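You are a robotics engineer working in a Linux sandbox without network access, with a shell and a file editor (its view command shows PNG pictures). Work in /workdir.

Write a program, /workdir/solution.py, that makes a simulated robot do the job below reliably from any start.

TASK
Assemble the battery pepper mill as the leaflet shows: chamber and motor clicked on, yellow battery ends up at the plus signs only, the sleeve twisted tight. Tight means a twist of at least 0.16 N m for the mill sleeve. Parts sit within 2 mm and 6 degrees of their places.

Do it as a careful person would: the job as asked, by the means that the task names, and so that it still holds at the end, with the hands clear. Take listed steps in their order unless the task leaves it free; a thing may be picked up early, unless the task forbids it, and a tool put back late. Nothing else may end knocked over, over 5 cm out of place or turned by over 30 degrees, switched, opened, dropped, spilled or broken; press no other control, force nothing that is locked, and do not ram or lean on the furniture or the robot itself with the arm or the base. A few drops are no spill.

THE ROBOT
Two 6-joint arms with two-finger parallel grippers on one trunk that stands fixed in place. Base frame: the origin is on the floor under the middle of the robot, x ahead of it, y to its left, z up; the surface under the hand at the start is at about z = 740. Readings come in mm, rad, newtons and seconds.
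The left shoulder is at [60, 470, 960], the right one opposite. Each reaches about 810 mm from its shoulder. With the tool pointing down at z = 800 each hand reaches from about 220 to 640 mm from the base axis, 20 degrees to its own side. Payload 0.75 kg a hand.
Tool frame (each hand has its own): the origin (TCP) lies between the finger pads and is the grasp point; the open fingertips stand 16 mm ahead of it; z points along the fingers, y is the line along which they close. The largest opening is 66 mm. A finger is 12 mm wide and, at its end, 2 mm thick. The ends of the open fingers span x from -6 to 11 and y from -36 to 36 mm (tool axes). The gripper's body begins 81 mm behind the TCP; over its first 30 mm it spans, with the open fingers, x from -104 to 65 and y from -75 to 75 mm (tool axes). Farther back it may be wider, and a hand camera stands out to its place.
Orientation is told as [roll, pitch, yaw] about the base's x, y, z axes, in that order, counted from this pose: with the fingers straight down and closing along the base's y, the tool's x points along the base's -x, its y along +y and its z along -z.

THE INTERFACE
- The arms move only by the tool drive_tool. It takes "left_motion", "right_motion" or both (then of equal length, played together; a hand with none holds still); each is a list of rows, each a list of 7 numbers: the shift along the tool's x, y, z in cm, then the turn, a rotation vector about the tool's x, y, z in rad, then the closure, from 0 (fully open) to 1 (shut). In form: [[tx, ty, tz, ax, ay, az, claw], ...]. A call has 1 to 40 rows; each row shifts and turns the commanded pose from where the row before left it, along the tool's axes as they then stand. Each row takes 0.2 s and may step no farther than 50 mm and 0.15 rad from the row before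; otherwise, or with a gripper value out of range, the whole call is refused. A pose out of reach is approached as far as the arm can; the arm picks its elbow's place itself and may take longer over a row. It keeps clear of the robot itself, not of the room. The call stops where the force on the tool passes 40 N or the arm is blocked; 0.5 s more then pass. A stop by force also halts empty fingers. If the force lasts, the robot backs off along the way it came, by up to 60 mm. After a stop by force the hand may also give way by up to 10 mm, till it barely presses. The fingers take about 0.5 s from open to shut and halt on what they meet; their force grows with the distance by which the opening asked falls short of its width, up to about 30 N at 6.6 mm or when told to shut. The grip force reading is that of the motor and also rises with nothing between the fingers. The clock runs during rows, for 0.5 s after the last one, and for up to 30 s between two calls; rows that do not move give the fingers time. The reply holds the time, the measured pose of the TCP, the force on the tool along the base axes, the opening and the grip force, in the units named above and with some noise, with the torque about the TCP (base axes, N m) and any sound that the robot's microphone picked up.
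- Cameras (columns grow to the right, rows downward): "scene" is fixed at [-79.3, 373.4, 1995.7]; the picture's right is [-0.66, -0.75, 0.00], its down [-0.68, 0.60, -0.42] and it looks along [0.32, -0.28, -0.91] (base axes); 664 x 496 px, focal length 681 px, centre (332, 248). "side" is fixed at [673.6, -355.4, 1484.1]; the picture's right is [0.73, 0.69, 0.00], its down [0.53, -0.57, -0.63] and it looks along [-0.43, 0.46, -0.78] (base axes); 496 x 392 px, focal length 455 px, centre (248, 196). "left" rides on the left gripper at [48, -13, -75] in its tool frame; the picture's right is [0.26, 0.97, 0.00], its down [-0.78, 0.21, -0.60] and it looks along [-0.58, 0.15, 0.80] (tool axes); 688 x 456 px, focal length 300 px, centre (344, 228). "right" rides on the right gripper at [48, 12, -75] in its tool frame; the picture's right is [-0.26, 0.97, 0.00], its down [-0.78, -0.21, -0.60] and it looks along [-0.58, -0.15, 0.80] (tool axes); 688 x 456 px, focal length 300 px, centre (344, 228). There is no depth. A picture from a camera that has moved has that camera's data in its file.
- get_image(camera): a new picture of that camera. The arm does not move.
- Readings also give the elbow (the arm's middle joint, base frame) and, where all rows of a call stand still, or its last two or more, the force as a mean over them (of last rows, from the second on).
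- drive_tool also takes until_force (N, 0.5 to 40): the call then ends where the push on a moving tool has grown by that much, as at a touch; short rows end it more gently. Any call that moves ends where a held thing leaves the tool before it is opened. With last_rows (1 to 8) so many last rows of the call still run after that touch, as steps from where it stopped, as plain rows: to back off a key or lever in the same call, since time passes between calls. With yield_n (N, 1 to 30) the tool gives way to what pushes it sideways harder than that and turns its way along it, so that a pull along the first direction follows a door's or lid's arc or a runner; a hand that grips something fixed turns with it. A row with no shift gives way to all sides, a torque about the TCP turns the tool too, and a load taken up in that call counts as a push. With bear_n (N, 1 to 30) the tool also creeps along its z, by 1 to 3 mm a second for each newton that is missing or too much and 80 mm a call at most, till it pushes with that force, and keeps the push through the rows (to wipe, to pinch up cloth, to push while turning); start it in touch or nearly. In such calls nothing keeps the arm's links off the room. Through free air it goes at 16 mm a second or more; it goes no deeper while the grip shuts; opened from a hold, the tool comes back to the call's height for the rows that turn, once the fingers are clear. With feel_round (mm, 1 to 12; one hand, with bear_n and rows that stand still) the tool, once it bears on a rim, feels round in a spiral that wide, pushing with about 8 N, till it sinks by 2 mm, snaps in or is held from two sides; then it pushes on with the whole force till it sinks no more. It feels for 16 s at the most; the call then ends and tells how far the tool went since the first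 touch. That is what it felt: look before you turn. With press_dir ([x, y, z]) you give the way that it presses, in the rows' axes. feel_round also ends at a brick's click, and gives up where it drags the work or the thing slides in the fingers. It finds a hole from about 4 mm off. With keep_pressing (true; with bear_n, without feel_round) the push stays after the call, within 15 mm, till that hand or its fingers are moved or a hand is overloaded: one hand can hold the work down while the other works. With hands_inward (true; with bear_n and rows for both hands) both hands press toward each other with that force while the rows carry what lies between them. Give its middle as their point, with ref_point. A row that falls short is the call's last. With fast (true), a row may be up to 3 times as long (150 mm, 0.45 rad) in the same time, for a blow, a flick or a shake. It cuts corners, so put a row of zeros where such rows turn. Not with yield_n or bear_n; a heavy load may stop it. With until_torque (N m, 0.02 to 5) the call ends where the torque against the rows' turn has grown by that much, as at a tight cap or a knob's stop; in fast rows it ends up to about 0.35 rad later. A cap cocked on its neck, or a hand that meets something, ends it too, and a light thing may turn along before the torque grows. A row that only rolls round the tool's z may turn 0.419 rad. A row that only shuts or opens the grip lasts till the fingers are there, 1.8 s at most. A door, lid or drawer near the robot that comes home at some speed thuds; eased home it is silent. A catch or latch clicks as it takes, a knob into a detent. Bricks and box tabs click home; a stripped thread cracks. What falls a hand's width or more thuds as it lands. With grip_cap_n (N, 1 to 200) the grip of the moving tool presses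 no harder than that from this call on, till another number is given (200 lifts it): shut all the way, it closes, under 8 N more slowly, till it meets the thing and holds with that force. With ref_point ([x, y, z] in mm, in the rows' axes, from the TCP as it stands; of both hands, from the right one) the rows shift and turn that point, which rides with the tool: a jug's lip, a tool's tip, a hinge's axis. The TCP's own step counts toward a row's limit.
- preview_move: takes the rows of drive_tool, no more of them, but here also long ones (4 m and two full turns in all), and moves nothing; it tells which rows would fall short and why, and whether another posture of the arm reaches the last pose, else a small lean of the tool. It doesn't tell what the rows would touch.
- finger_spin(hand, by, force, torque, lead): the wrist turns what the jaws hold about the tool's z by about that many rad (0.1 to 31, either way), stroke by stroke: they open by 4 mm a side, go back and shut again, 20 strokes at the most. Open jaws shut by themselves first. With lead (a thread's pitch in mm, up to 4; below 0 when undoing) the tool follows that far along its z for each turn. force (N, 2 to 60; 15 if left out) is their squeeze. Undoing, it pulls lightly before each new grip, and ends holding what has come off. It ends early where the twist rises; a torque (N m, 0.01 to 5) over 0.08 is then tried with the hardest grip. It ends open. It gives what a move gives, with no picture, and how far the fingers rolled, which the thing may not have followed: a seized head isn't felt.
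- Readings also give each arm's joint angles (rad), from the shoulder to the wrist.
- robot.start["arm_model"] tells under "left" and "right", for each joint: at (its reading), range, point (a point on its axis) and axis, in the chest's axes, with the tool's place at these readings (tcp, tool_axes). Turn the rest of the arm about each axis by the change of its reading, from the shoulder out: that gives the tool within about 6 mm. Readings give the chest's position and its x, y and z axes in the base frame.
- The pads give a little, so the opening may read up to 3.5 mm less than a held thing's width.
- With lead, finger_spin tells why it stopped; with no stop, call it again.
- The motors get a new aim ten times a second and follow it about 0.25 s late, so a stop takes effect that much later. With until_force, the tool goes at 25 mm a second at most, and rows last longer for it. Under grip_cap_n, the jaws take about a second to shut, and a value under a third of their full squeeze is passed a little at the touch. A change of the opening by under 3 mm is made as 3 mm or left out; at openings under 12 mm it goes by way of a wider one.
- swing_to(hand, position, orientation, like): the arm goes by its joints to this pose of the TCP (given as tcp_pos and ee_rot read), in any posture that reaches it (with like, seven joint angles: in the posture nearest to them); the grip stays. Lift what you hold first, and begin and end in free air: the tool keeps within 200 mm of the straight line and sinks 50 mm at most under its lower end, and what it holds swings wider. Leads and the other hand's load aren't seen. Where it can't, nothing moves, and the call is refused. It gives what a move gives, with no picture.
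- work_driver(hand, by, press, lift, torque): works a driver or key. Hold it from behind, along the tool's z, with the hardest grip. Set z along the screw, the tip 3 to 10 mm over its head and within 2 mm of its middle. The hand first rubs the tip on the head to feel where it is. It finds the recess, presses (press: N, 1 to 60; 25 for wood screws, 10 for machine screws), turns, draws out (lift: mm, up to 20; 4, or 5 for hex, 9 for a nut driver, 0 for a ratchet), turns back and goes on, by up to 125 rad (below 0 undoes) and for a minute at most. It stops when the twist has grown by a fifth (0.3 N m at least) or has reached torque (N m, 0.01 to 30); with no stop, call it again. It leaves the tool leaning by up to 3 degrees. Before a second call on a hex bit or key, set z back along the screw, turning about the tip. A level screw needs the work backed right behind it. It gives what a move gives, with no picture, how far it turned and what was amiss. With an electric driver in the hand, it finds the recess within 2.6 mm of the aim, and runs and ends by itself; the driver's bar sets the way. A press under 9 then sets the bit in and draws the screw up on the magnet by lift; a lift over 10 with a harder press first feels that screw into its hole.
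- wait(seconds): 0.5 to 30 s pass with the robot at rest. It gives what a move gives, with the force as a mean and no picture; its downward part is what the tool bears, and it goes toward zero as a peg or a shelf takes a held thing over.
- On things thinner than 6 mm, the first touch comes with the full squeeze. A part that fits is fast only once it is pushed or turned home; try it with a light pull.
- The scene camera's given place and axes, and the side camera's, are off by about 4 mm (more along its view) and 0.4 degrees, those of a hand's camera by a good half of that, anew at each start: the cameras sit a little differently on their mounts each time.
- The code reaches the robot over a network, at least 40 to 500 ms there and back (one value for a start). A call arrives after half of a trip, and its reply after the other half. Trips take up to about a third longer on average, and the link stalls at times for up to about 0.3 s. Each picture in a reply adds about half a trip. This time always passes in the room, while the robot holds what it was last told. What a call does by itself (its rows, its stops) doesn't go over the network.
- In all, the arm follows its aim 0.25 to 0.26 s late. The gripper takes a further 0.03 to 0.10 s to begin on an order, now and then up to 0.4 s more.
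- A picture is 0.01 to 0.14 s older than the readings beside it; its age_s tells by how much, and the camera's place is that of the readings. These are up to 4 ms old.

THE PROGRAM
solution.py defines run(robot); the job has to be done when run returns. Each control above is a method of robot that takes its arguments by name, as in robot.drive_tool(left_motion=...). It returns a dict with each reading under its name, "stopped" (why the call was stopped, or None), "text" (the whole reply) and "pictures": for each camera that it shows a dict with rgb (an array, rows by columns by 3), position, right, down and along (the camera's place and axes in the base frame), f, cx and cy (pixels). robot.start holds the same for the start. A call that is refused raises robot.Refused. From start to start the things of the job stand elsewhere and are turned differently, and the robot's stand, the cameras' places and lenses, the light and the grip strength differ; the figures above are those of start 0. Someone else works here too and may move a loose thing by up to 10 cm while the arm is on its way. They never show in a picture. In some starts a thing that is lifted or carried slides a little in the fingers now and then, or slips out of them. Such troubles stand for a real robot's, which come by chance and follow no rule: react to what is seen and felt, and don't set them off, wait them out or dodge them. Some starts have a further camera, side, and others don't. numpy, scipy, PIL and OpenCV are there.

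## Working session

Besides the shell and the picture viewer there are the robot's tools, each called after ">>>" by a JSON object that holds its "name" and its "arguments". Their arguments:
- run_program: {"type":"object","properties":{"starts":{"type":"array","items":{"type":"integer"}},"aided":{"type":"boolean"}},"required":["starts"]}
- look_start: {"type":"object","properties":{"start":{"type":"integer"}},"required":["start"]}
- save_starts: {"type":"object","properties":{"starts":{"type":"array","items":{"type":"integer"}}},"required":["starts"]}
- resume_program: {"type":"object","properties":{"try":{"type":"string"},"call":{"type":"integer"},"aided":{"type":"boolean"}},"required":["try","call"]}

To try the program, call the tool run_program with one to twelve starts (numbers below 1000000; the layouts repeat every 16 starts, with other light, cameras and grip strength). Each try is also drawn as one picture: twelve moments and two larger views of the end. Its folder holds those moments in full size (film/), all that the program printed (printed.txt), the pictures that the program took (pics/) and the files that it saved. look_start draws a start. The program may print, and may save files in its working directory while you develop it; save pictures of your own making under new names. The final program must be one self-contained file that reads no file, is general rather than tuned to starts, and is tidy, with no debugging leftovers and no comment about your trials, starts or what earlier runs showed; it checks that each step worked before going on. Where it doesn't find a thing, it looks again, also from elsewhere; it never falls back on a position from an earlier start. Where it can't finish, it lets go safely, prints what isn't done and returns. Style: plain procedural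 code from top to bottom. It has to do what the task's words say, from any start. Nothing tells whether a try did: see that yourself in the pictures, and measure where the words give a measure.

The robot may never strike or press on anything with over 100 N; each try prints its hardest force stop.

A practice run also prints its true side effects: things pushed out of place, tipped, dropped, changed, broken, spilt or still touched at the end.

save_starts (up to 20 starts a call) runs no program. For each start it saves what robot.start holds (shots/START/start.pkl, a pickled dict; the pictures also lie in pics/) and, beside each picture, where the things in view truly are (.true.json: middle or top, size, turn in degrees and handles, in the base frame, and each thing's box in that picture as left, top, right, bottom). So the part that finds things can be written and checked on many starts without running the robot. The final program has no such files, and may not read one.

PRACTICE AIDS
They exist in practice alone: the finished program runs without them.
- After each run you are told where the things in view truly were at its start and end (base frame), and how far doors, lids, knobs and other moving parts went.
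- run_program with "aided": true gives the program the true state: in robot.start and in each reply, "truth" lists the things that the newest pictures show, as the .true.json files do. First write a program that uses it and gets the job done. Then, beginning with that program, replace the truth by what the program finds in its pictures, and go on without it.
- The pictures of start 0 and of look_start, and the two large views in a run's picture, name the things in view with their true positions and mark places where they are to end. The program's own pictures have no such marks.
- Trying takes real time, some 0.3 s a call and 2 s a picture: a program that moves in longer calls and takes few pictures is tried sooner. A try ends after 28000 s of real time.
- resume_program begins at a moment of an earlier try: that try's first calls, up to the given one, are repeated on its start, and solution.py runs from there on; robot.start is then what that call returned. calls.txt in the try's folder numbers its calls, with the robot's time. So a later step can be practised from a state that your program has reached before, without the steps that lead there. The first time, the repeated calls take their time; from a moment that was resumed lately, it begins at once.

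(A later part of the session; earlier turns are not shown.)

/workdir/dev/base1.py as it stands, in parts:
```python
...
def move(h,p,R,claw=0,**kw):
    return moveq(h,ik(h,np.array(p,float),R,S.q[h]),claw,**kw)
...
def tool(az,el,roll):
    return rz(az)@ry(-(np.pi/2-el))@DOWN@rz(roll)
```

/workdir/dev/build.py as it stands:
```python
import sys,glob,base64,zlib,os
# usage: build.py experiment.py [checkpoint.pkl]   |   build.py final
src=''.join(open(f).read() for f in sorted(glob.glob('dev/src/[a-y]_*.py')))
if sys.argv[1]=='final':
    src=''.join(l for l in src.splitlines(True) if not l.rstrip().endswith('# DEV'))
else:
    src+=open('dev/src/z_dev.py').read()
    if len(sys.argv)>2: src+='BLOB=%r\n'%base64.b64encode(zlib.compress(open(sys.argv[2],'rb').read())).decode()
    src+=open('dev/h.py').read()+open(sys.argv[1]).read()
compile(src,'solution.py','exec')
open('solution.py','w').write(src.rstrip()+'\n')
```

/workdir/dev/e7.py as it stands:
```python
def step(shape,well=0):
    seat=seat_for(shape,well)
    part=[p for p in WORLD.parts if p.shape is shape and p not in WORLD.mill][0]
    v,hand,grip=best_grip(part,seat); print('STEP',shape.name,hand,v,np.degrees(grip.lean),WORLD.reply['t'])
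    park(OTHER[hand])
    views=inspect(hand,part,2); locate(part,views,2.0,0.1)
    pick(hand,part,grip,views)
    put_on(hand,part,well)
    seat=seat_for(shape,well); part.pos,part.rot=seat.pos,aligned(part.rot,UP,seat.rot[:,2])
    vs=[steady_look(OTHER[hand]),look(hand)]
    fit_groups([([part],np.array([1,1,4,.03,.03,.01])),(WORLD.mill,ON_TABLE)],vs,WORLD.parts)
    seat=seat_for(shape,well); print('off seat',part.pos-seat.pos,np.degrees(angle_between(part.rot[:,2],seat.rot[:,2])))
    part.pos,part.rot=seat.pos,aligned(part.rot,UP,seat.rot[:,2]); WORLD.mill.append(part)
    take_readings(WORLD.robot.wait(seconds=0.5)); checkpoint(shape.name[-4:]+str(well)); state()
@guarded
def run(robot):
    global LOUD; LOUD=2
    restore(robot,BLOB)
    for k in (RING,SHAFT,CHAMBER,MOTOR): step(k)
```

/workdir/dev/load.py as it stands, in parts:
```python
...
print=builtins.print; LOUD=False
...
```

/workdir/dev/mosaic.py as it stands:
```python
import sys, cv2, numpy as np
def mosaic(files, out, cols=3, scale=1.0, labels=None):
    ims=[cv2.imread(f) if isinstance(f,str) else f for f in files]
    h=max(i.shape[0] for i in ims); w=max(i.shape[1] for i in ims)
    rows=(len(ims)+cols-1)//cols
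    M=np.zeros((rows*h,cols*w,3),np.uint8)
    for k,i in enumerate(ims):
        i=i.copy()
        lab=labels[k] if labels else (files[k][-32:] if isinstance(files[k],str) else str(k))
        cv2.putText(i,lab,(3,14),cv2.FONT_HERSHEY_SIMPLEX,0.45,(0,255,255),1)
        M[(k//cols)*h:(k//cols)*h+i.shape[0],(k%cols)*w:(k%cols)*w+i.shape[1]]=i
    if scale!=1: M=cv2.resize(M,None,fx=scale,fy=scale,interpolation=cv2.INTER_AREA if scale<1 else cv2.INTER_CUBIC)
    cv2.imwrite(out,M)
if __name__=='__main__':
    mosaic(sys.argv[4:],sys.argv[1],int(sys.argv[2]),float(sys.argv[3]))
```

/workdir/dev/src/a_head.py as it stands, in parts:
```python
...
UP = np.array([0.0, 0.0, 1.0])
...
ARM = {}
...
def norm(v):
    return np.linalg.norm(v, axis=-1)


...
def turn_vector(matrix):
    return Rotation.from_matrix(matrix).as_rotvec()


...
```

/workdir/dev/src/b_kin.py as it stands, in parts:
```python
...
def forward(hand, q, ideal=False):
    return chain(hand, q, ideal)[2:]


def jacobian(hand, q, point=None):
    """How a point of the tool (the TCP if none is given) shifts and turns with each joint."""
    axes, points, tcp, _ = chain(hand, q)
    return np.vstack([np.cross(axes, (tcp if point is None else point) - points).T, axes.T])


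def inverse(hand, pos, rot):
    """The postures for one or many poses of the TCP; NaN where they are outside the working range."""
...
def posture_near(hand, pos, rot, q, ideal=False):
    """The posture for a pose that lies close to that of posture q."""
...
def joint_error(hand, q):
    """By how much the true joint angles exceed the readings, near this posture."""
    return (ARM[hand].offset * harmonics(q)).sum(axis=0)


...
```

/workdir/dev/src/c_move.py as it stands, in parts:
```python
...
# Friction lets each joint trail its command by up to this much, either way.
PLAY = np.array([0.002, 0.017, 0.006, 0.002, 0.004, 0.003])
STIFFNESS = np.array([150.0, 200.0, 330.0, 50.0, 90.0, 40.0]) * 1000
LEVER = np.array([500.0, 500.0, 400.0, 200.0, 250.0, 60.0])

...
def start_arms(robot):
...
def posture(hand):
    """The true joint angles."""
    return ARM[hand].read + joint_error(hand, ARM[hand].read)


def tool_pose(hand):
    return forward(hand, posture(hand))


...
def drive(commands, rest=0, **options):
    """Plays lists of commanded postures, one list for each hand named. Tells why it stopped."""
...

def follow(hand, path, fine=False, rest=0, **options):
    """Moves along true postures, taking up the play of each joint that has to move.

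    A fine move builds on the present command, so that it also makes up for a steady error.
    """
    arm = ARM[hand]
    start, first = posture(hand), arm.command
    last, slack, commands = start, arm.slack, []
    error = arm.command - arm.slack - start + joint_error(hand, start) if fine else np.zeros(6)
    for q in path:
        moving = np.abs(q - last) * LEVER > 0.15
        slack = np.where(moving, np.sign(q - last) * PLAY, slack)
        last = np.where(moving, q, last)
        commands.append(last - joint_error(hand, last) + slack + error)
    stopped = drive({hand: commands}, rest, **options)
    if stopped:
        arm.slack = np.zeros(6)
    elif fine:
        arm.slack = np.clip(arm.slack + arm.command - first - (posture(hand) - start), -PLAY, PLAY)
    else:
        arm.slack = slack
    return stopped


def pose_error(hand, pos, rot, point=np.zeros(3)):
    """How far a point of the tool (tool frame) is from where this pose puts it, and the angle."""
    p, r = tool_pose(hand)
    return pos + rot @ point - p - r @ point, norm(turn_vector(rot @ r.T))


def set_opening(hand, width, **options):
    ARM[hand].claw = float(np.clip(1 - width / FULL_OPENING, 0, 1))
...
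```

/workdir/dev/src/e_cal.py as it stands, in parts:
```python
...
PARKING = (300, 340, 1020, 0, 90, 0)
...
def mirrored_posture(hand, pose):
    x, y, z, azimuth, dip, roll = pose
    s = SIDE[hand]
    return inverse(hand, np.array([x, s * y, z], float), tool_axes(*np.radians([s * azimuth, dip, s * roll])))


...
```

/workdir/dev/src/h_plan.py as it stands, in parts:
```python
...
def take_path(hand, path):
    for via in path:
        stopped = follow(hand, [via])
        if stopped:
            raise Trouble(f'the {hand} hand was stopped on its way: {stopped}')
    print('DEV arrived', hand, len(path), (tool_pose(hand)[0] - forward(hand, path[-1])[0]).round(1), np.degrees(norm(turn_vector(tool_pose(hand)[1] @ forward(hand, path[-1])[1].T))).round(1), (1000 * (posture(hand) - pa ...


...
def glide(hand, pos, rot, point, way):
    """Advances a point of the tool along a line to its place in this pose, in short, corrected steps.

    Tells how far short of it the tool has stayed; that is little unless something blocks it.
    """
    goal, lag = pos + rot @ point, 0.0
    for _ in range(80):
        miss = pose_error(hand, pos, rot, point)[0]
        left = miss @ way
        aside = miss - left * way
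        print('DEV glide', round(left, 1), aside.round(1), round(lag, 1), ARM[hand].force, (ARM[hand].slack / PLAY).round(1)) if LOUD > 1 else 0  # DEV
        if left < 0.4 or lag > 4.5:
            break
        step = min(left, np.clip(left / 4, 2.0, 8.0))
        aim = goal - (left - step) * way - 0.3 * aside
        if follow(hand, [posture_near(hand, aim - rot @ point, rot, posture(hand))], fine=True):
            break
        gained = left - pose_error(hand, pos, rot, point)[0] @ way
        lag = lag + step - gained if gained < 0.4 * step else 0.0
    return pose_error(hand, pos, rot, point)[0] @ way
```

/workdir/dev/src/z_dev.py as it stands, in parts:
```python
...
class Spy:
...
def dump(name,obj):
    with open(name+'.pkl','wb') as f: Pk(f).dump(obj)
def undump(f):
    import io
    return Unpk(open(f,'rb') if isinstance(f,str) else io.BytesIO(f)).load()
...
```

>>> {"name": "run_program", "arguments": {"starts": [0,6,9]}}

```text
start 0: the program ran to its end; ended at 330 s after 363 calls; force stops 0; side effects: none; picture: runs/012_start0/film.png
truly, at the start (base frame, mm): mill foot middle [371.0, 133.0, 760.0], turned -82.0 degrees; burr ring middle [425.0, 332.0, 758.0], turned 138.0 degrees; burr shaft middle [440.0, 98.0, 769.0], turned -61.0 degrees; battery middle [305.0, -5.0, 757.0], turned -95.0 degrees; battery middle [301.0, -51.0, 757.0], turned -95.0 degrees; battery middle [296.0, -97.0, 757.0], turned -95.0 degrees; battery middle [292.0, -143.0, 757.0], turned -95.0 degrees; pepper chamber middle [394.0, 264.0, 772.0], turned -75.0 degrees; motor unit middle [269.0, 162.0, 764.0], turned 60.0 degrees; mill sleeve middle [430.0, -88.0, 776.0], turned -155.0 degrees; grinder parts board middle [343.0, 349.0, 745.0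], turned -109.0 degrees; battery parts board middle [348.0, -78.0, 749.0], turned -95.0 degrees; leaflet middle [635.0, 142.0, 873.0], turned -87.0 degrees; milk chocolate middle [295.0, -355.0, 748.0], turned -87.0 degrees; mint chocolate middle [220.0, -355.0, 748.0], turned -93.0 degrees; marshmallow pack middle [380.0, -352.0, 752.0], turned -94.0 degrees
truly, at the end (base frame, mm): mill foot middle [371.0, 133.0, 760.0], turned -82.0 degrees; burr ring middle [425.0, 332.0, 758.0], turned 138.0 degrees; burr shaft middle [440.0, 98.0, 769.0], turned -61.0 degrees; battery middle [305.0, -5.0, 757.0], turned -95.0 degrees; battery middle [301.0, -51.0, 757.0], turned -95.0 degrees; battery middle [296.0, -97.0, 757.0], turned -95.0 degrees; battery middle [292.0, -143.0, 757.0], turned -95.0 degrees; pepper chamber middle [394.0, 264.0, 772.0], turned -75.0 degrees; motor unit middle [269.0, 162.0, 764.0], turned 60.0 degrees; mill sleeve middle [430.0, -88.0, 776.0], turned -155.0 degrees; milk chocolate middle [295.0, -355.0, 748.0], turned -87.0 degrees; marshmallow pack middle [380.0, -352.0, 752.0], turned -94.0 degrees; mint chocolate middle [220.0, -355.0, 748.0], turned -93.0 degrees; grinder parts board middle [343.0, 349.0, 745.0], turned -109.0 degrees; brown pizza box left front ear middle [259.0, -452.0, 741.0], turned to -0.0 degrees (shut 90.0, open 0.0); brown pizza box left side middle [368.0, -452.0, 741.0], turned to 0.0 degrees (shut 90.0, open 0.0)
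truly, parts that move: brown pizza box left front ear turns from 90 (shut) to 0 (open) degrees: -0 at the start, -0 to -0 on the way, -0 at the end; brown pizza box left side turns from 90 (shut) to 0 (open) degrees: 0 at the start, 0 to 0 on the way, 0 at the end

start 6: the program ran to its end; ended at 435 s after 363 calls; force stops 0; side effects: none; picture: runs/012_start6/film.png
truly, at the start (base frame, mm): mill foot middle [370.0, 78.0, 760.0], turned -77.0 degrees; burr ring middle [453.0, 443.0, 753.0], turned -145.0 degrees; burr shaft middle [495.0, 181.0, 769.0], turned 114.0 degrees; battery middle [305.0, -37.0, 757.0], turned -90.0 degrees; battery middle [305.0, -83.0, 757.0], turned -90.0 degrees; battery middle [305.0, -129.0, 757.0], turned -90.0 degrees; battery middle [305.0, -175.0, 757.0], turned -90.0 degrees; pepper chamber middle [421.0, 324.0, 772.0], turned -120.0 degrees; motor unit middle [371.0, 208.0, 770.0], turned -100.0 degrees; mill sleeve middle [453.0, -123.0, 776.0], turned 177.0 degrees; grinder parts board middle [379.0, 342.0, 745.0], turned -94.0 degrees; battery parts board middle [355.0, -105.0, 749.0], turned -90.0 degrees; leaflet middle [643.0, 116.0, 873.0], turned -96.0 degrees; marshmallow pack middle [380.0, -353.0, 752.0], turned -94.0 degrees; milk chocolate middle [295.0, -355.0, 748.0], turned -87.0 degrees; cracker pack middle [480.0, -337.0, 751.0], turned -88.0 degrees
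truly, at the end (base frame, mm): mill foot middle [370.0, 78.0, 760.0], turned -77.0 degrees; burr ring middle [453.0, 443.0, 753.0], turned -145.0 degrees; burr shaft middle [495.0, 181.0, 769.0], turned 114.0 degrees; battery middle [305.0, -37.0, 757.0], turned -90.0 degrees; battery middle [305.0, -83.0, 757.0], turned -90.0 degrees; battery middle [305.0, -129.0, 757.0], turned -90.0 degrees; battery middle [305.0, -175.0, 757.0], turned -90.0 degrees; pepper chamber middle [421.0, 324.0, 772.0], turned -120.0 degrees; motor unit middle [371.0, 208.0, 770.0], turned -100.0 degrees; mill sleeve middle [453.0, -123.0, 776.0], turned 177.0 degrees; milk chocolate middle [295.0, -355.0, 748.0], turned -87.0 degrees; marshmallow pack middle [380.0, -353.0, 752.0], turned -94.0 degrees; mint chocolate middle [220.0, -355.0, 748.0], turned -93.0 degrees; grinder parts board middle [379.0, 342.0, 745.0], turned -94.0 degrees; brown pizza box left front ear middle [258.0, -452.0, 741.0], turned to -0.0 degrees (shut 90.0, open 0.0); brown pizza box left side middle [368.0, -452.0, 741.0], turned to 0.0 degrees (shut 90.0, open 0.0)
truly, parts that move: brown pizza box left front ear turns from 90 (shut) to 0 (open) degrees: -0 at the start, -0 to -0 on the way, -0 at the end; brown pizza box left side turns from 90 (shut) to 0 (open) degrees: 0 at the start, 0 to 0 on the way, 0 at the end

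start 9: the program ran to its end; ended at 363 s after 363 calls; force stops 0; side effects: none; picture: runs/012_start9/film.png
truly, at the start (base frame, mm): mill foot middle [503.0, 20.0, 760.0], turned -128.0 degrees; burr ring middle [331.0, 75.0, 748.0], turned -90.0 degrees; burr shaft middle [400.0, -18.0, 769.0], turned -47.0 degrees; battery middle [405.0, -137.0, 757.0], turned -90.0 degrees; battery middle [405.0, -183.0, 757.0], turned -90.0 degrees; battery middle [405.0, -229.0, 757.0], turned -90.0 degrees; battery middle [405.0, -275.0, 757.0], turned -90.0 degrees; pepper chamber middle [495.0, 152.0, 772.0], turned -2.0 degrees; motor unit middle [324.0, 216.0, 770.0], turned -166.0 degrees; mill sleeve middle [583.0, -188.0, 766.0], turned -4.0 degrees; grinder parts board middle [466.0, 223.0, 745.0], turned -106.0 degrees; battery parts board middle [455.0, -205.0, 749.0], turned -90.0 degrees
truly, at the end (base frame, mm): mill foot middle [503.0, 20.0, 760.0], turned -128.0 degrees; burr ring middle [331.0, 75.0, 748.0], turned -90.0 degrees; burr shaft middle [400.0, -18.0, 769.0], turned -47.0 degrees; battery middle [405.0, -137.0, 757.0], turned -90.0 degrees; battery middle [405.0, -183.0, 757.0], turned -90.0 degrees; battery middle [405.0, -229.0, 757.0], turned -90.0 degrees; battery middle [405.0, -275.0, 757.0], turned -90.0 degrees; pepper chamber middle [495.0, 152.0, 772.0], turned -2.0 degrees; motor unit middle [324.0, 216.0, 770.0], turned -166.0 degrees; mill sleeve middle [583.0, -188.0, 766.0], turned -4.0 degrees; mint chocolate middle [320.0, -455.0, 748.0], turned -93.0 degrees; milk chocolate middle [395.0, -455.0, 748.0], turned -87.0 degrees; battery parts board middle [455.0, -205.0, 749.0], turned -90.0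 degrees; marshmallow pack middle [480.0, -453.0, 752.0], turned -94.0 degrees; grinder parts board middle [466.0, 223.0, 745.0], turned -106.0 degrees; brown pizza box left front ear middle [358.0, -552.0, 741.0], turned to -0.0 degrees (shut 90.0, open 0.0)
truly, parts that move: brown pizza box left front ear turns from 90 (shut) to 0 (open) degrees: -0 at the start, -0 to -0 on the way, -0 at the end
```

```bash
cd /workdir; cat > dev/plot.py <<'E'
import numpy as np, cv2
def plot(series,w=190,h=130,title='',xy=False):
    im=np.full((h,w,3),255,np.uint8); cols=[(200,0,0),(0,0,220),(0,150,0),(0,140,200),(150,0,150)]
    S=[(np.arange(len(s)),s) if not xy else s for s in series]
    X=np.concatenate([s[0] for s in S]); Y=np.concatenate([s[1] for s in S]); x0,x1,y0,y1=X.min(),X.max(),Y.min(),Y.max()
    for (x,y),c in zip(S,cols*3):
        P=np.c_[(x-x0)/(x1-x0+1e-9)*(w-10)+5,h-5-(y-y0)/(y1-y0+1e-9)*(h-22)]
        cv2.polylines(im,[(P*8).astype(np.int32)],False,c,1,cv2.LINE_AA,3)
    cv2.putText(im,'%s %.1f..%.1f'%(title,y0,y1),(2,11),0,0.36,(0,0,0),1); return im
def grid(ims,cols,out='dev/m1.png'):
    ims=ims+[ims[0]*0]*(-len(ims)%cols)
    cv2.imwrite(out,np.vstack([np.hstack(ims[i:i+cols]) for i in range(0,len(ims),cols)]))
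E
python3 - <<'E'
exec(open('/workdir/dev/load.py').read())
from plot import *
ims=[]
for s,k in ((0,0),(0,1),(0,2),(6,0),(6,5),(9,6)):
    hand,pose,D=undump('runs/012_start%d/rec.pkl'%s)[k]
    for j in range(6):
        c,r,t=D[:,j],D[:,6+j],D[:,12+j]
        ims.append(plot([1000*(c-c[0]),1000*(r-c[0]),1000*(r-c[0]-t/STIFFNESS[j])],title='s%d p%d j%d'%(s,k,j)))
grid(ims,6)
E
```

```text
(no output)
```

View /workdir/dev/m1.png

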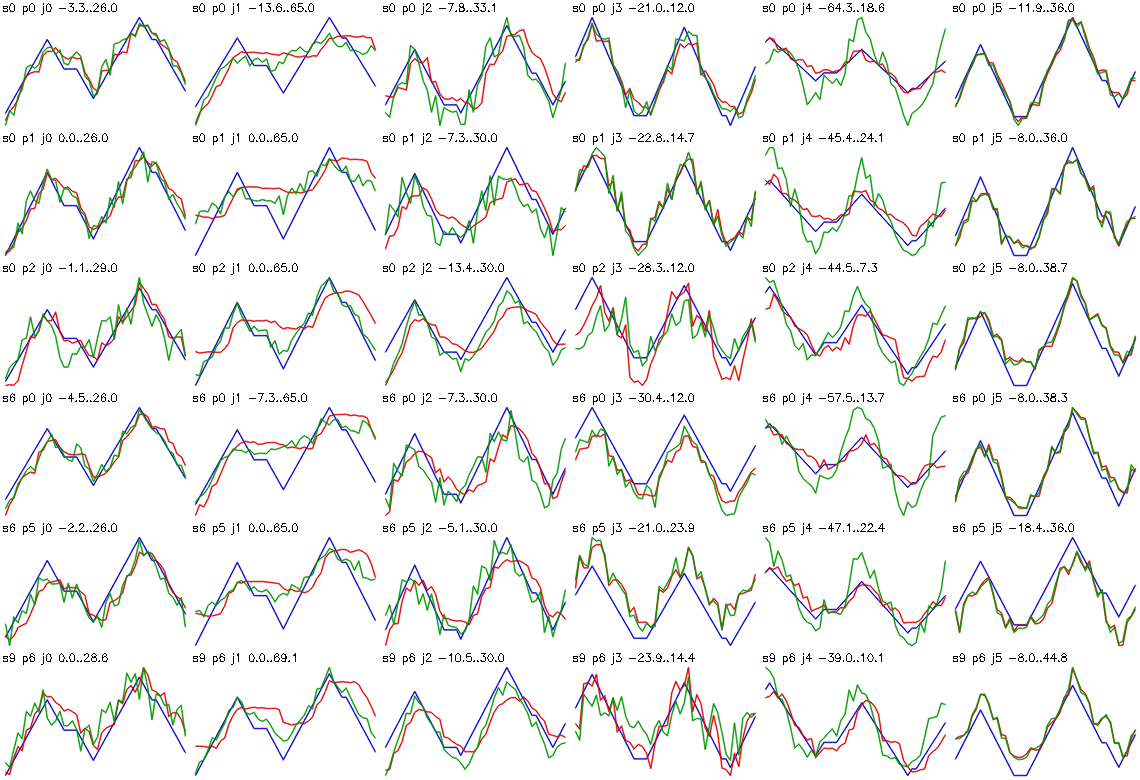

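```bash
cd /workdir; python3 - <<'E'
p='dev/src/c_move.py'; s=open(p).read()
a=s.index('def follow'); b=s.index('def pose_error')
s=s[:a]+'''def follow(hand, path, fine=False, rest=0, **options):
    """Moves along true postures, taking up the play of each joint that has to move.

    A fine move builds on the present command, so that it also makes up for a steady error.
    """
    arm = ARM[hand]
    start, first = posture(hand), arm.command
    last, slack, commands = start, arm.slack, []
    error = arm.command - arm.slack - start + joint_error(hand, start) if fine else np.zeros(6)
    for q in path:
        moving = np.abs(q - last) * LEVER > 0.1
        slack = np.where(moving, np.sign(q - last) * PLAY, slack)
        last = np.where(moving, q, last)
        commands.append(last - joint_error(hand, last) + slack + error)
    stopped = drive({hand: commands}, rest, **options)
    arm.slack = np.zeros(6) if stopped else slack
    return stopped


def nudge(hand, point, shift, rot):
    """A short step of a point of the tool. A stiff joint is not turned back just a little; the others step in."""
    q, (pos, axes), weight = posture(hand), tool_pose(hand), np.array([1, 1, 1, 70, 70, 70])
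    jac = jacobian(hand, q, pos + axes @ point) * weight[:, None]
    wanted = np.r_[shift, 0.5 * turn_vector(rot @ axes.T)] * weight
    change = np.linalg.solve(jac, wanted)
    idle = (change * ARM[hand].slack < 0) & (np.abs(change) < IDLE * PLAY) & (PLAY > 0.005)
    change = np.linalg.lstsq(jac * ~idle, wanted, rcond=None)[0]
    return follow(hand, [q + change], fine=True)


'''+s[b:]
s=s.replace("start, first = posture(hand), arm.command\n    last, slack, commands = start, arm.slack, []","start = posture(hand)\n    last, slack, commands = start, arm.slack, []")
s=s.replace("LEVER = np.array","IDLE, GAIN = 0.5, 0.7\nLEVER = np.array")
open(p,'w').write(s)
p='dev/src/h_plan.py'; s=open(p).read()
s=s.replace("""        aim = goal - (left - step) * way - 0.3 * aside
        if follow(hand, [posture_near(hand, aim - rot @ point, rot, posture(hand))], fine=True):
""","""        TRACE.append(np.r_[left, aside, np.degrees(pose_error(hand, pos, rot, point)[1])])  # DEV
        if nudge(hand, point, step * way + GAIN * aside, rot):
""").replace("    goal, lag = pos + rot @ point, 0.0\n","    lag = 0.0\n").replace("np.clip(left / 4, 2.0, 8.0)","np.clip(left / 4, 1.5, 8.0)")
open(p,'w').write(s)
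E
echo "TRACE=[]" >> dev/src/z_dev.py
cat > dev/e9.py <<'E'
@guarded
def run(robot):
    global IDLE,GAIN,LOUD
    LOUD=0; start_arms(Spy(robot)); rec=[]; P0=PLAY.copy()
    follow('right',[mirrored_posture('right',PARKING)])
    rng=np.random.default_rng(0); hand='left'
    for pose in [(380,130,880,0,90,0),(480,120,870,-40,65,30),(400,110,930,-60,5,180),(330,300,870,0,90,90),(420,60,920,-90,10,180)]:
      for var,(IDLE,GAIN,pl) in enumerate([(0,0.7,1),(0.5,0.7,1),(0.5,0.7,0.7),(1.0,0.5,0.8)]):
        PLAY[:]=P0*pl
        q=mirrored_posture(hand,pose); pos,rot=forward(hand,q)
        follow(hand,[q+rng.normal(size=6)*0.05*[1,.3,1,1,1,1]+[0,-.2,0,0,0,0]]); follow(hand,[inverse(hand,pos+25*UP,rot)],rest=2)
        TRACE.clear(); pt=np.array([0,0,20.]); glide(hand,pos,rot,pt,-UP); e=pose_error(hand,pos,rot,pt); TRACE.append(np.r_[-e[0][2],e[0][:2],0,np.degrees(e[1])])
        rec.append((var,np.array(TRACE)))
    dump('rec',rec)
E
python3 dev/build.py dev/e9.py; cat > /tmp/an.py <<'E'
exec(open('/workdir/dev/load.py').read())
R=[r for f in sorted(glob.glob('runs/%s*/rec.pkl'%sys.argv[1])) for r in undump(f)]
for v in sorted({r[0] for r in R}):
    T=[t for k,t in R if k==v]; A=np.concatenate([norm(t[t[:,0]<8][:,1:4]) for t in T]); E=np.array([t[-1,0] for t in T])
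    print(v,'aside pct 50/90/max',np.percentile(A,[50,90,100]),'end',np.percentile(E,[0,50,100]),'ang',np.percentile([t[-1,4] for t in T],[50,100]),'steps',np.mean([len(t) for t in T]), [round(float(norm(t[t[:,0]<8][:,1:4]).max()),1) for t in T])
E
```

```text
(no output)
```

>>> {"name": "run_program", "arguments": {"starts": [0,6]}}

```text
start 0: the program ran to its end; ended at 211 s after 214 calls; force stops 0; side effects: none; picture: runs/013_start0/film.png
truly, at the start (base frame, mm): mill foot middle [371.0, 133.0, 760.0], turned -82.0 degrees; burr ring middle [425.0, 332.0, 758.0], turned 138.0 degrees; burr shaft middle [440.0, 98.0, 769.0], turned -61.0 degrees; battery middle [305.0, -5.0, 757.0], turned -95.0 degrees; battery middle [301.0, -51.0, 757.0], turned -95.0 degrees; battery middle [296.0, -97.0, 757.0], turned -95.0 degrees; battery middle [292.0, -143.0, 757.0], turned -95.0 degrees; pepper chamber middle [394.0, 264.0, 772.0], turned -75.0 degrees; motor unit middle [269.0, 162.0, 764.0], turned 60.0 degrees; mill sleeve middle [430.0, -88.0, 776.0], turned -155.0 degrees; grinder parts board middle [343.0, 349.0, 745.0], turned -109.0 degrees; battery parts board middle [348.0, -78.0, 749.0], turned -95.0 degrees; leaflet middle [635.0, 142.0, 873.0], turned -87.0 degrees; milk chocolate middle [295.0, -355.0, 748.0], turned -87.0 degrees; mint chocolate middle [220.0, -355.0, 748.0], turned -93.0 degrees; marshmallow pack middle [380.0, -352.0, 752.0], turned -94.0 degrees
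truly, at the end (base frame, mm): mill foot middle [371.0, 133.0, 760.0], turned -82.0 degrees; burr ring middle [425.0, 332.0, 758.0], turned 138.0 degrees; burr shaft middle [440.0, 98.0, 769.0], turned -61.0 degrees; battery middle [305.0, -5.0, 757.0], turned -95.0 degrees; battery middle [301.0, -51.0, 757.0], turned -95.0 degrees; battery middle [296.0, -97.0, 757.0], turned -95.0 degrees; battery middle [292.0, -143.0, 757.0], turned -95.0 degrees; pepper chamber middle [394.0, 264.0, 772.0], turned -75.0 degrees; motor unit middle [269.0, 162.0, 764.0], turned 60.0 degrees; mill sleeve middle [430.0, -88.0, 776.0], turned -155.0 degrees; battery parts board middle [348.0, -78.0, 749.0], turned -95.0 degrees; leaflet middle [635.0, 142.0, 873.0], turned -87.0 degrees; milk chocolate middle [295.0, -355.0, 748.0], turned -87.0 degrees; marshmallow pack middle [380.0, -352.0, 752.0], turned -94.0 degrees; mint chocolate middle [220.0, -355.0, 748.0], turned -93.0 degrees; brown pizza box left front ear middle [259.0, -452.0, 741.0], turned to -0.0 degrees (shut 90.0, open 0.0)
truly, parts that move: brown pizza box left front ear turns from 90 (shut) to 0 (open) degrees: -0 at the start, -0 to -0 on the way, -0 at the end; brown pizza box left side turns from 90 (shut) to 0 (open) degrees: 0 at the start, 0 to 0 on the way, 0 at the end

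start 6: the program ran to its end; ended at 275 s after 216 calls; force stops 0; side effects: none; picture: runs/013_start6/film.png
truly, at the start (base frame, mm): mill foot middle [370.0, 78.0, 760.0], turned -77.0 degrees; burr ring middle [453.0, 443.0, 753.0], turned -145.0 degrees; burr shaft middle [495.0, 181.0, 769.0], turned 114.0 degrees; battery middle [305.0, -37.0, 757.0], turned -90.0 degrees; battery middle [305.0, -83.0, 757.0], turned -90.0 degrees; battery middle [305.0, -129.0, 757.0], turned -90.0 degrees; battery middle [305.0, -175.0, 757.0], turned -90.0 degrees; pepper chamber middle [421.0, 324.0, 772.0], turned -120.0 degrees; motor unit middle [371.0, 208.0, 770.0], turned -100.0 degrees; mill sleeve middle [453.0, -123.0, 776.0], turned 177.0 degrees; grinder parts board middle [379.0, 342.0, 745.0], turned -94.0 degrees; battery parts board middle [355.0, -105.0, 749.0], turned -90.0 degrees; leaflet middle [643.0, 116.0, 873.0], turned -96.0 degrees; marshmallow pack middle [380.0, -353.0, 752.0], turned -94.0 degrees; milk chocolate middle [295.0, -355.0, 748.0], turned -87.0 degrees; cracker pack middle [480.0, -337.0, 751.0], turned -88.0 degrees
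truly, at the end (base frame, mm): mill foot middle [370.0, 78.0, 760.0], turned -77.0 degrees; burr ring middle [453.0, 443.0, 753.0], turned -145.0 degrees; burr shaft middle [495.0, 181.0, 769.0], turned 114.0 degrees; battery middle [305.0, -37.0, 757.0], turned -90.0 degrees; battery middle [305.0, -83.0, 757.0], turned -90.0 degrees; battery middle [305.0, -129.0, 757.0], turned -90.0 degrees; battery middle [305.0, -175.0, 757.0], turned -90.0 degrees; pepper chamber middle [421.0, 324.0, 772.0], turned -120.0 degrees; motor unit middle [371.0, 208.0, 770.0], turned -100.0 degrees; mill sleeve middle [453.0, -123.0, 776.0], turned 177.0 degrees; battery parts board middle [355.0, -105.0, 749.0], turned -90.0 degrees; leaflet middle [643.0, 116.0, 873.0], turned -96.0 degrees; milk chocolate middle [295.0, -355.0, 748.0], turned -87.0 degrees; marshmallow pack middle [380.0, -353.0, 752.0], turned -94.0 degrees; mint chocolate middle [220.0, -355.0, 748.0], turned -93.0 degrees; brown pizza box left front ear middle [258.0, -452.0, 741.0], turned to -0.0 degrees (shut 90.0, open 0.0)
truly, parts that move: brown pizza box left front ear turns from 90 (shut) to 0 (open) degrees: -0 at the start, -0 to -0 on the way, -0 at the end; brown pizza box left side turns from 90 (shut) to 0 (open) degrees: 0 at the start, 0 to 0 on the way, 0 at the end
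```

```bash
cd /workdir; python3 /tmp/an.py 013; cat runs/013_start0/log.txt | head
```

```text
0 aside pct 50/90/max [0.67 1.54 4.04] end [-1.76 -0.83  6.41] ang [0.36 0.77] steps 9.2 [1.2, 1.4, 1.8, 1.3, 2.0, 0.7, 4.0, 1.6, 0.5, 0.9]
1 aside pct 50/90/max [0.73 1.36 2.35] end [-1.92 -0.49  0.3 ] ang [0.19 0.48] steps 9.5 [0.7, 1.3, 1.3, 0.8, 1.3, 2.3, 1.4, 2.2, 0.2, 1.3]
2 aside pct 50/90/max [0.66 1.4  2.17] end [-2.16 -0.13  0.2 ] ang [0.28 0.51] steps 10.0 [0.9, 1.5, 1.2, 1.7, 1.0, 0.8, 1.7, 0.5, 1.3, 2.2]
3 aside pct 50/90/max [0.66 1.27 1.69] end [-0.7  -0.13  0.19] ang [0.26 0.41] steps 10.1 [1.3, 1.5, 1.7, 0.9, 0.7, 1.3, 0.6, 0.9, 0.8, 1.5]
cat: runs/013_start0/log.txt: No such file or directory
```

```bash
cd /workdir; python3 - <<'E'
p='dev/src/c_move.py'; s=open(p).read()
s=s.replace("IDLE, GAIN = 0.5, 0.7\n","").replace("IDLE * PLAY) & (PLAY > 0.005)","PLAY) & (PLAY > 0.004)").replace("PLAY = np.array([0.002, 0.017, 0.006, 0.002, 0.004, 0.003])","PLAY = np.array([0.0016, 0.014, 0.005, 0.0016, 0.003, 0.0025])")
open(p,'w').write(s)
p='dev/src/h_plan.py'; s=open(p).read()
s=s.replace("GAIN * aside","0.5 * aside").replace("        TRACE.append(np.r_[left, aside, np.degrees(pose_error(hand, pos, rot, point)[1])])  # DEV\n","")
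s=s.replace("""        print('DEV glide', round(left, 1), aside.round(1), round(lag, 1), ARM[hand].force, (ARM[hand].slack / PLAY).round(1)) if LOUD > 1 else 0  # DEV
""","""        TRACE.append('%.1f(%.1f,%.1f|%.0f)' % (left, norm(aside), lag, ARM[hand].force[2]))  # DEV
""").replace("""    return pose_error(hand, pos, rot, point)[0] @ way
""","""    print('DEV glide', *TRACE) if LOUD > 1 else 0; TRACE.clear()  # DEV
    return pose_error(hand, pos, rot, point)[0] @ way
""").replace("path[-1], ARM[hand].slack / PLAY) if LOUD > 1","path[-1], ARM[hand].slack / PLAY) if LOUD > 2")
open(p,'w').write(s)
E
python3 dev/build.py dev/e7.py dev/cal/s0.pkl
```

```text
(no output)
```

>>> {"name": "resume_program", "arguments": {"try": "runs/006_start0", "call": 57}}

```text
start 0: the program ran to its end; ended at 459 s after 345 calls; force stops 0; side effects: none; picture: runs/014_start0/film.png
truly, at the start (base frame, mm): mill foot middle [371.0, 133.0, 760.0], turned -82.0 degrees; burr ring middle [425.0, 332.0, 758.0], turned 138.0 degrees; burr shaft middle [440.0, 98.0, 769.0], turned -61.0 degrees; battery middle [305.0, -5.0, 757.0], turned -95.0 degrees; battery middle [301.0, -51.0, 757.0], turned -95.0 degrees; battery middle [296.0, -97.0, 757.0], turned -95.0 degrees; battery middle [292.0, -143.0, 757.0], turned -95.0 degrees; pepper chamber middle [394.0, 264.0, 772.0], turned -75.0 degrees; motor unit middle [269.0, 162.0, 764.0], turned 60.0 degrees; mill sleeve middle [430.0, -88.0, 776.0], turned -155.0 degrees; grinder parts board middle [343.0, 349.0, 745.0], turned -109.0 degrees; battery parts board middle [348.0, -78.0, 749.0], turned -95.0 degrees; leaflet middle [635.0, 142.0, 873.0], turned -87.0 degrees; milk chocolate middle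 [295.0, -355.0, 748.0], turned -87.0 degrees; mint chocolate middle [220.0, -355.0, 748.0], turned -93.0 degrees; marshmallow pack middle [380.0, -352.0, 752.0], turned -94.0 degrees
truly, at the end (base frame, mm): mill foot middle [396.0, 116.0, 760.0], turned -89.0 degrees; burr ring middle [396.0, 116.0, 775.0], turned 91.0 degrees; burr shaft middle [402.0, 105.0, 794.0], turned -59.0 degrees; battery middle [305.0, -5.0, 757.0], turned -95.0 degrees; battery middle [301.0, -51.0, 757.0], turned -95.0 degrees; battery middle [296.0, -97.0, 757.0], turned -95.0 degrees; battery middle [292.0, -143.0, 757.0], turned -95.0 degrees; pepper chamber middle [410.0, 93.0, 789.0], turned -98.0 degrees; motor unit middle [381.0, 222.0, 771.0], turned 159.0 degrees; mill sleeve middle [430.0, -88.0, 776.0], turned -155.0 degrees; battery parts board middle [348.0, -78.0, 749.0], turned -95.0 degrees; grinder parts board middle [343.0, 349.0, 745.0], turned -109.0 degrees; leaflet middle [635.0, 142.0, 873.0], turned -87.0 degrees
truly, parts that move: brown pizza box left front ear turns from 90 (shut) to 0 (open) degrees: -0 at the start, -0 to -0 on the way, -0 at the end; brown pizza box left side turns from 90 (shut) to 0 (open) degrees: 0 at the start, 0 to 0 on the way, 0 at the end
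```

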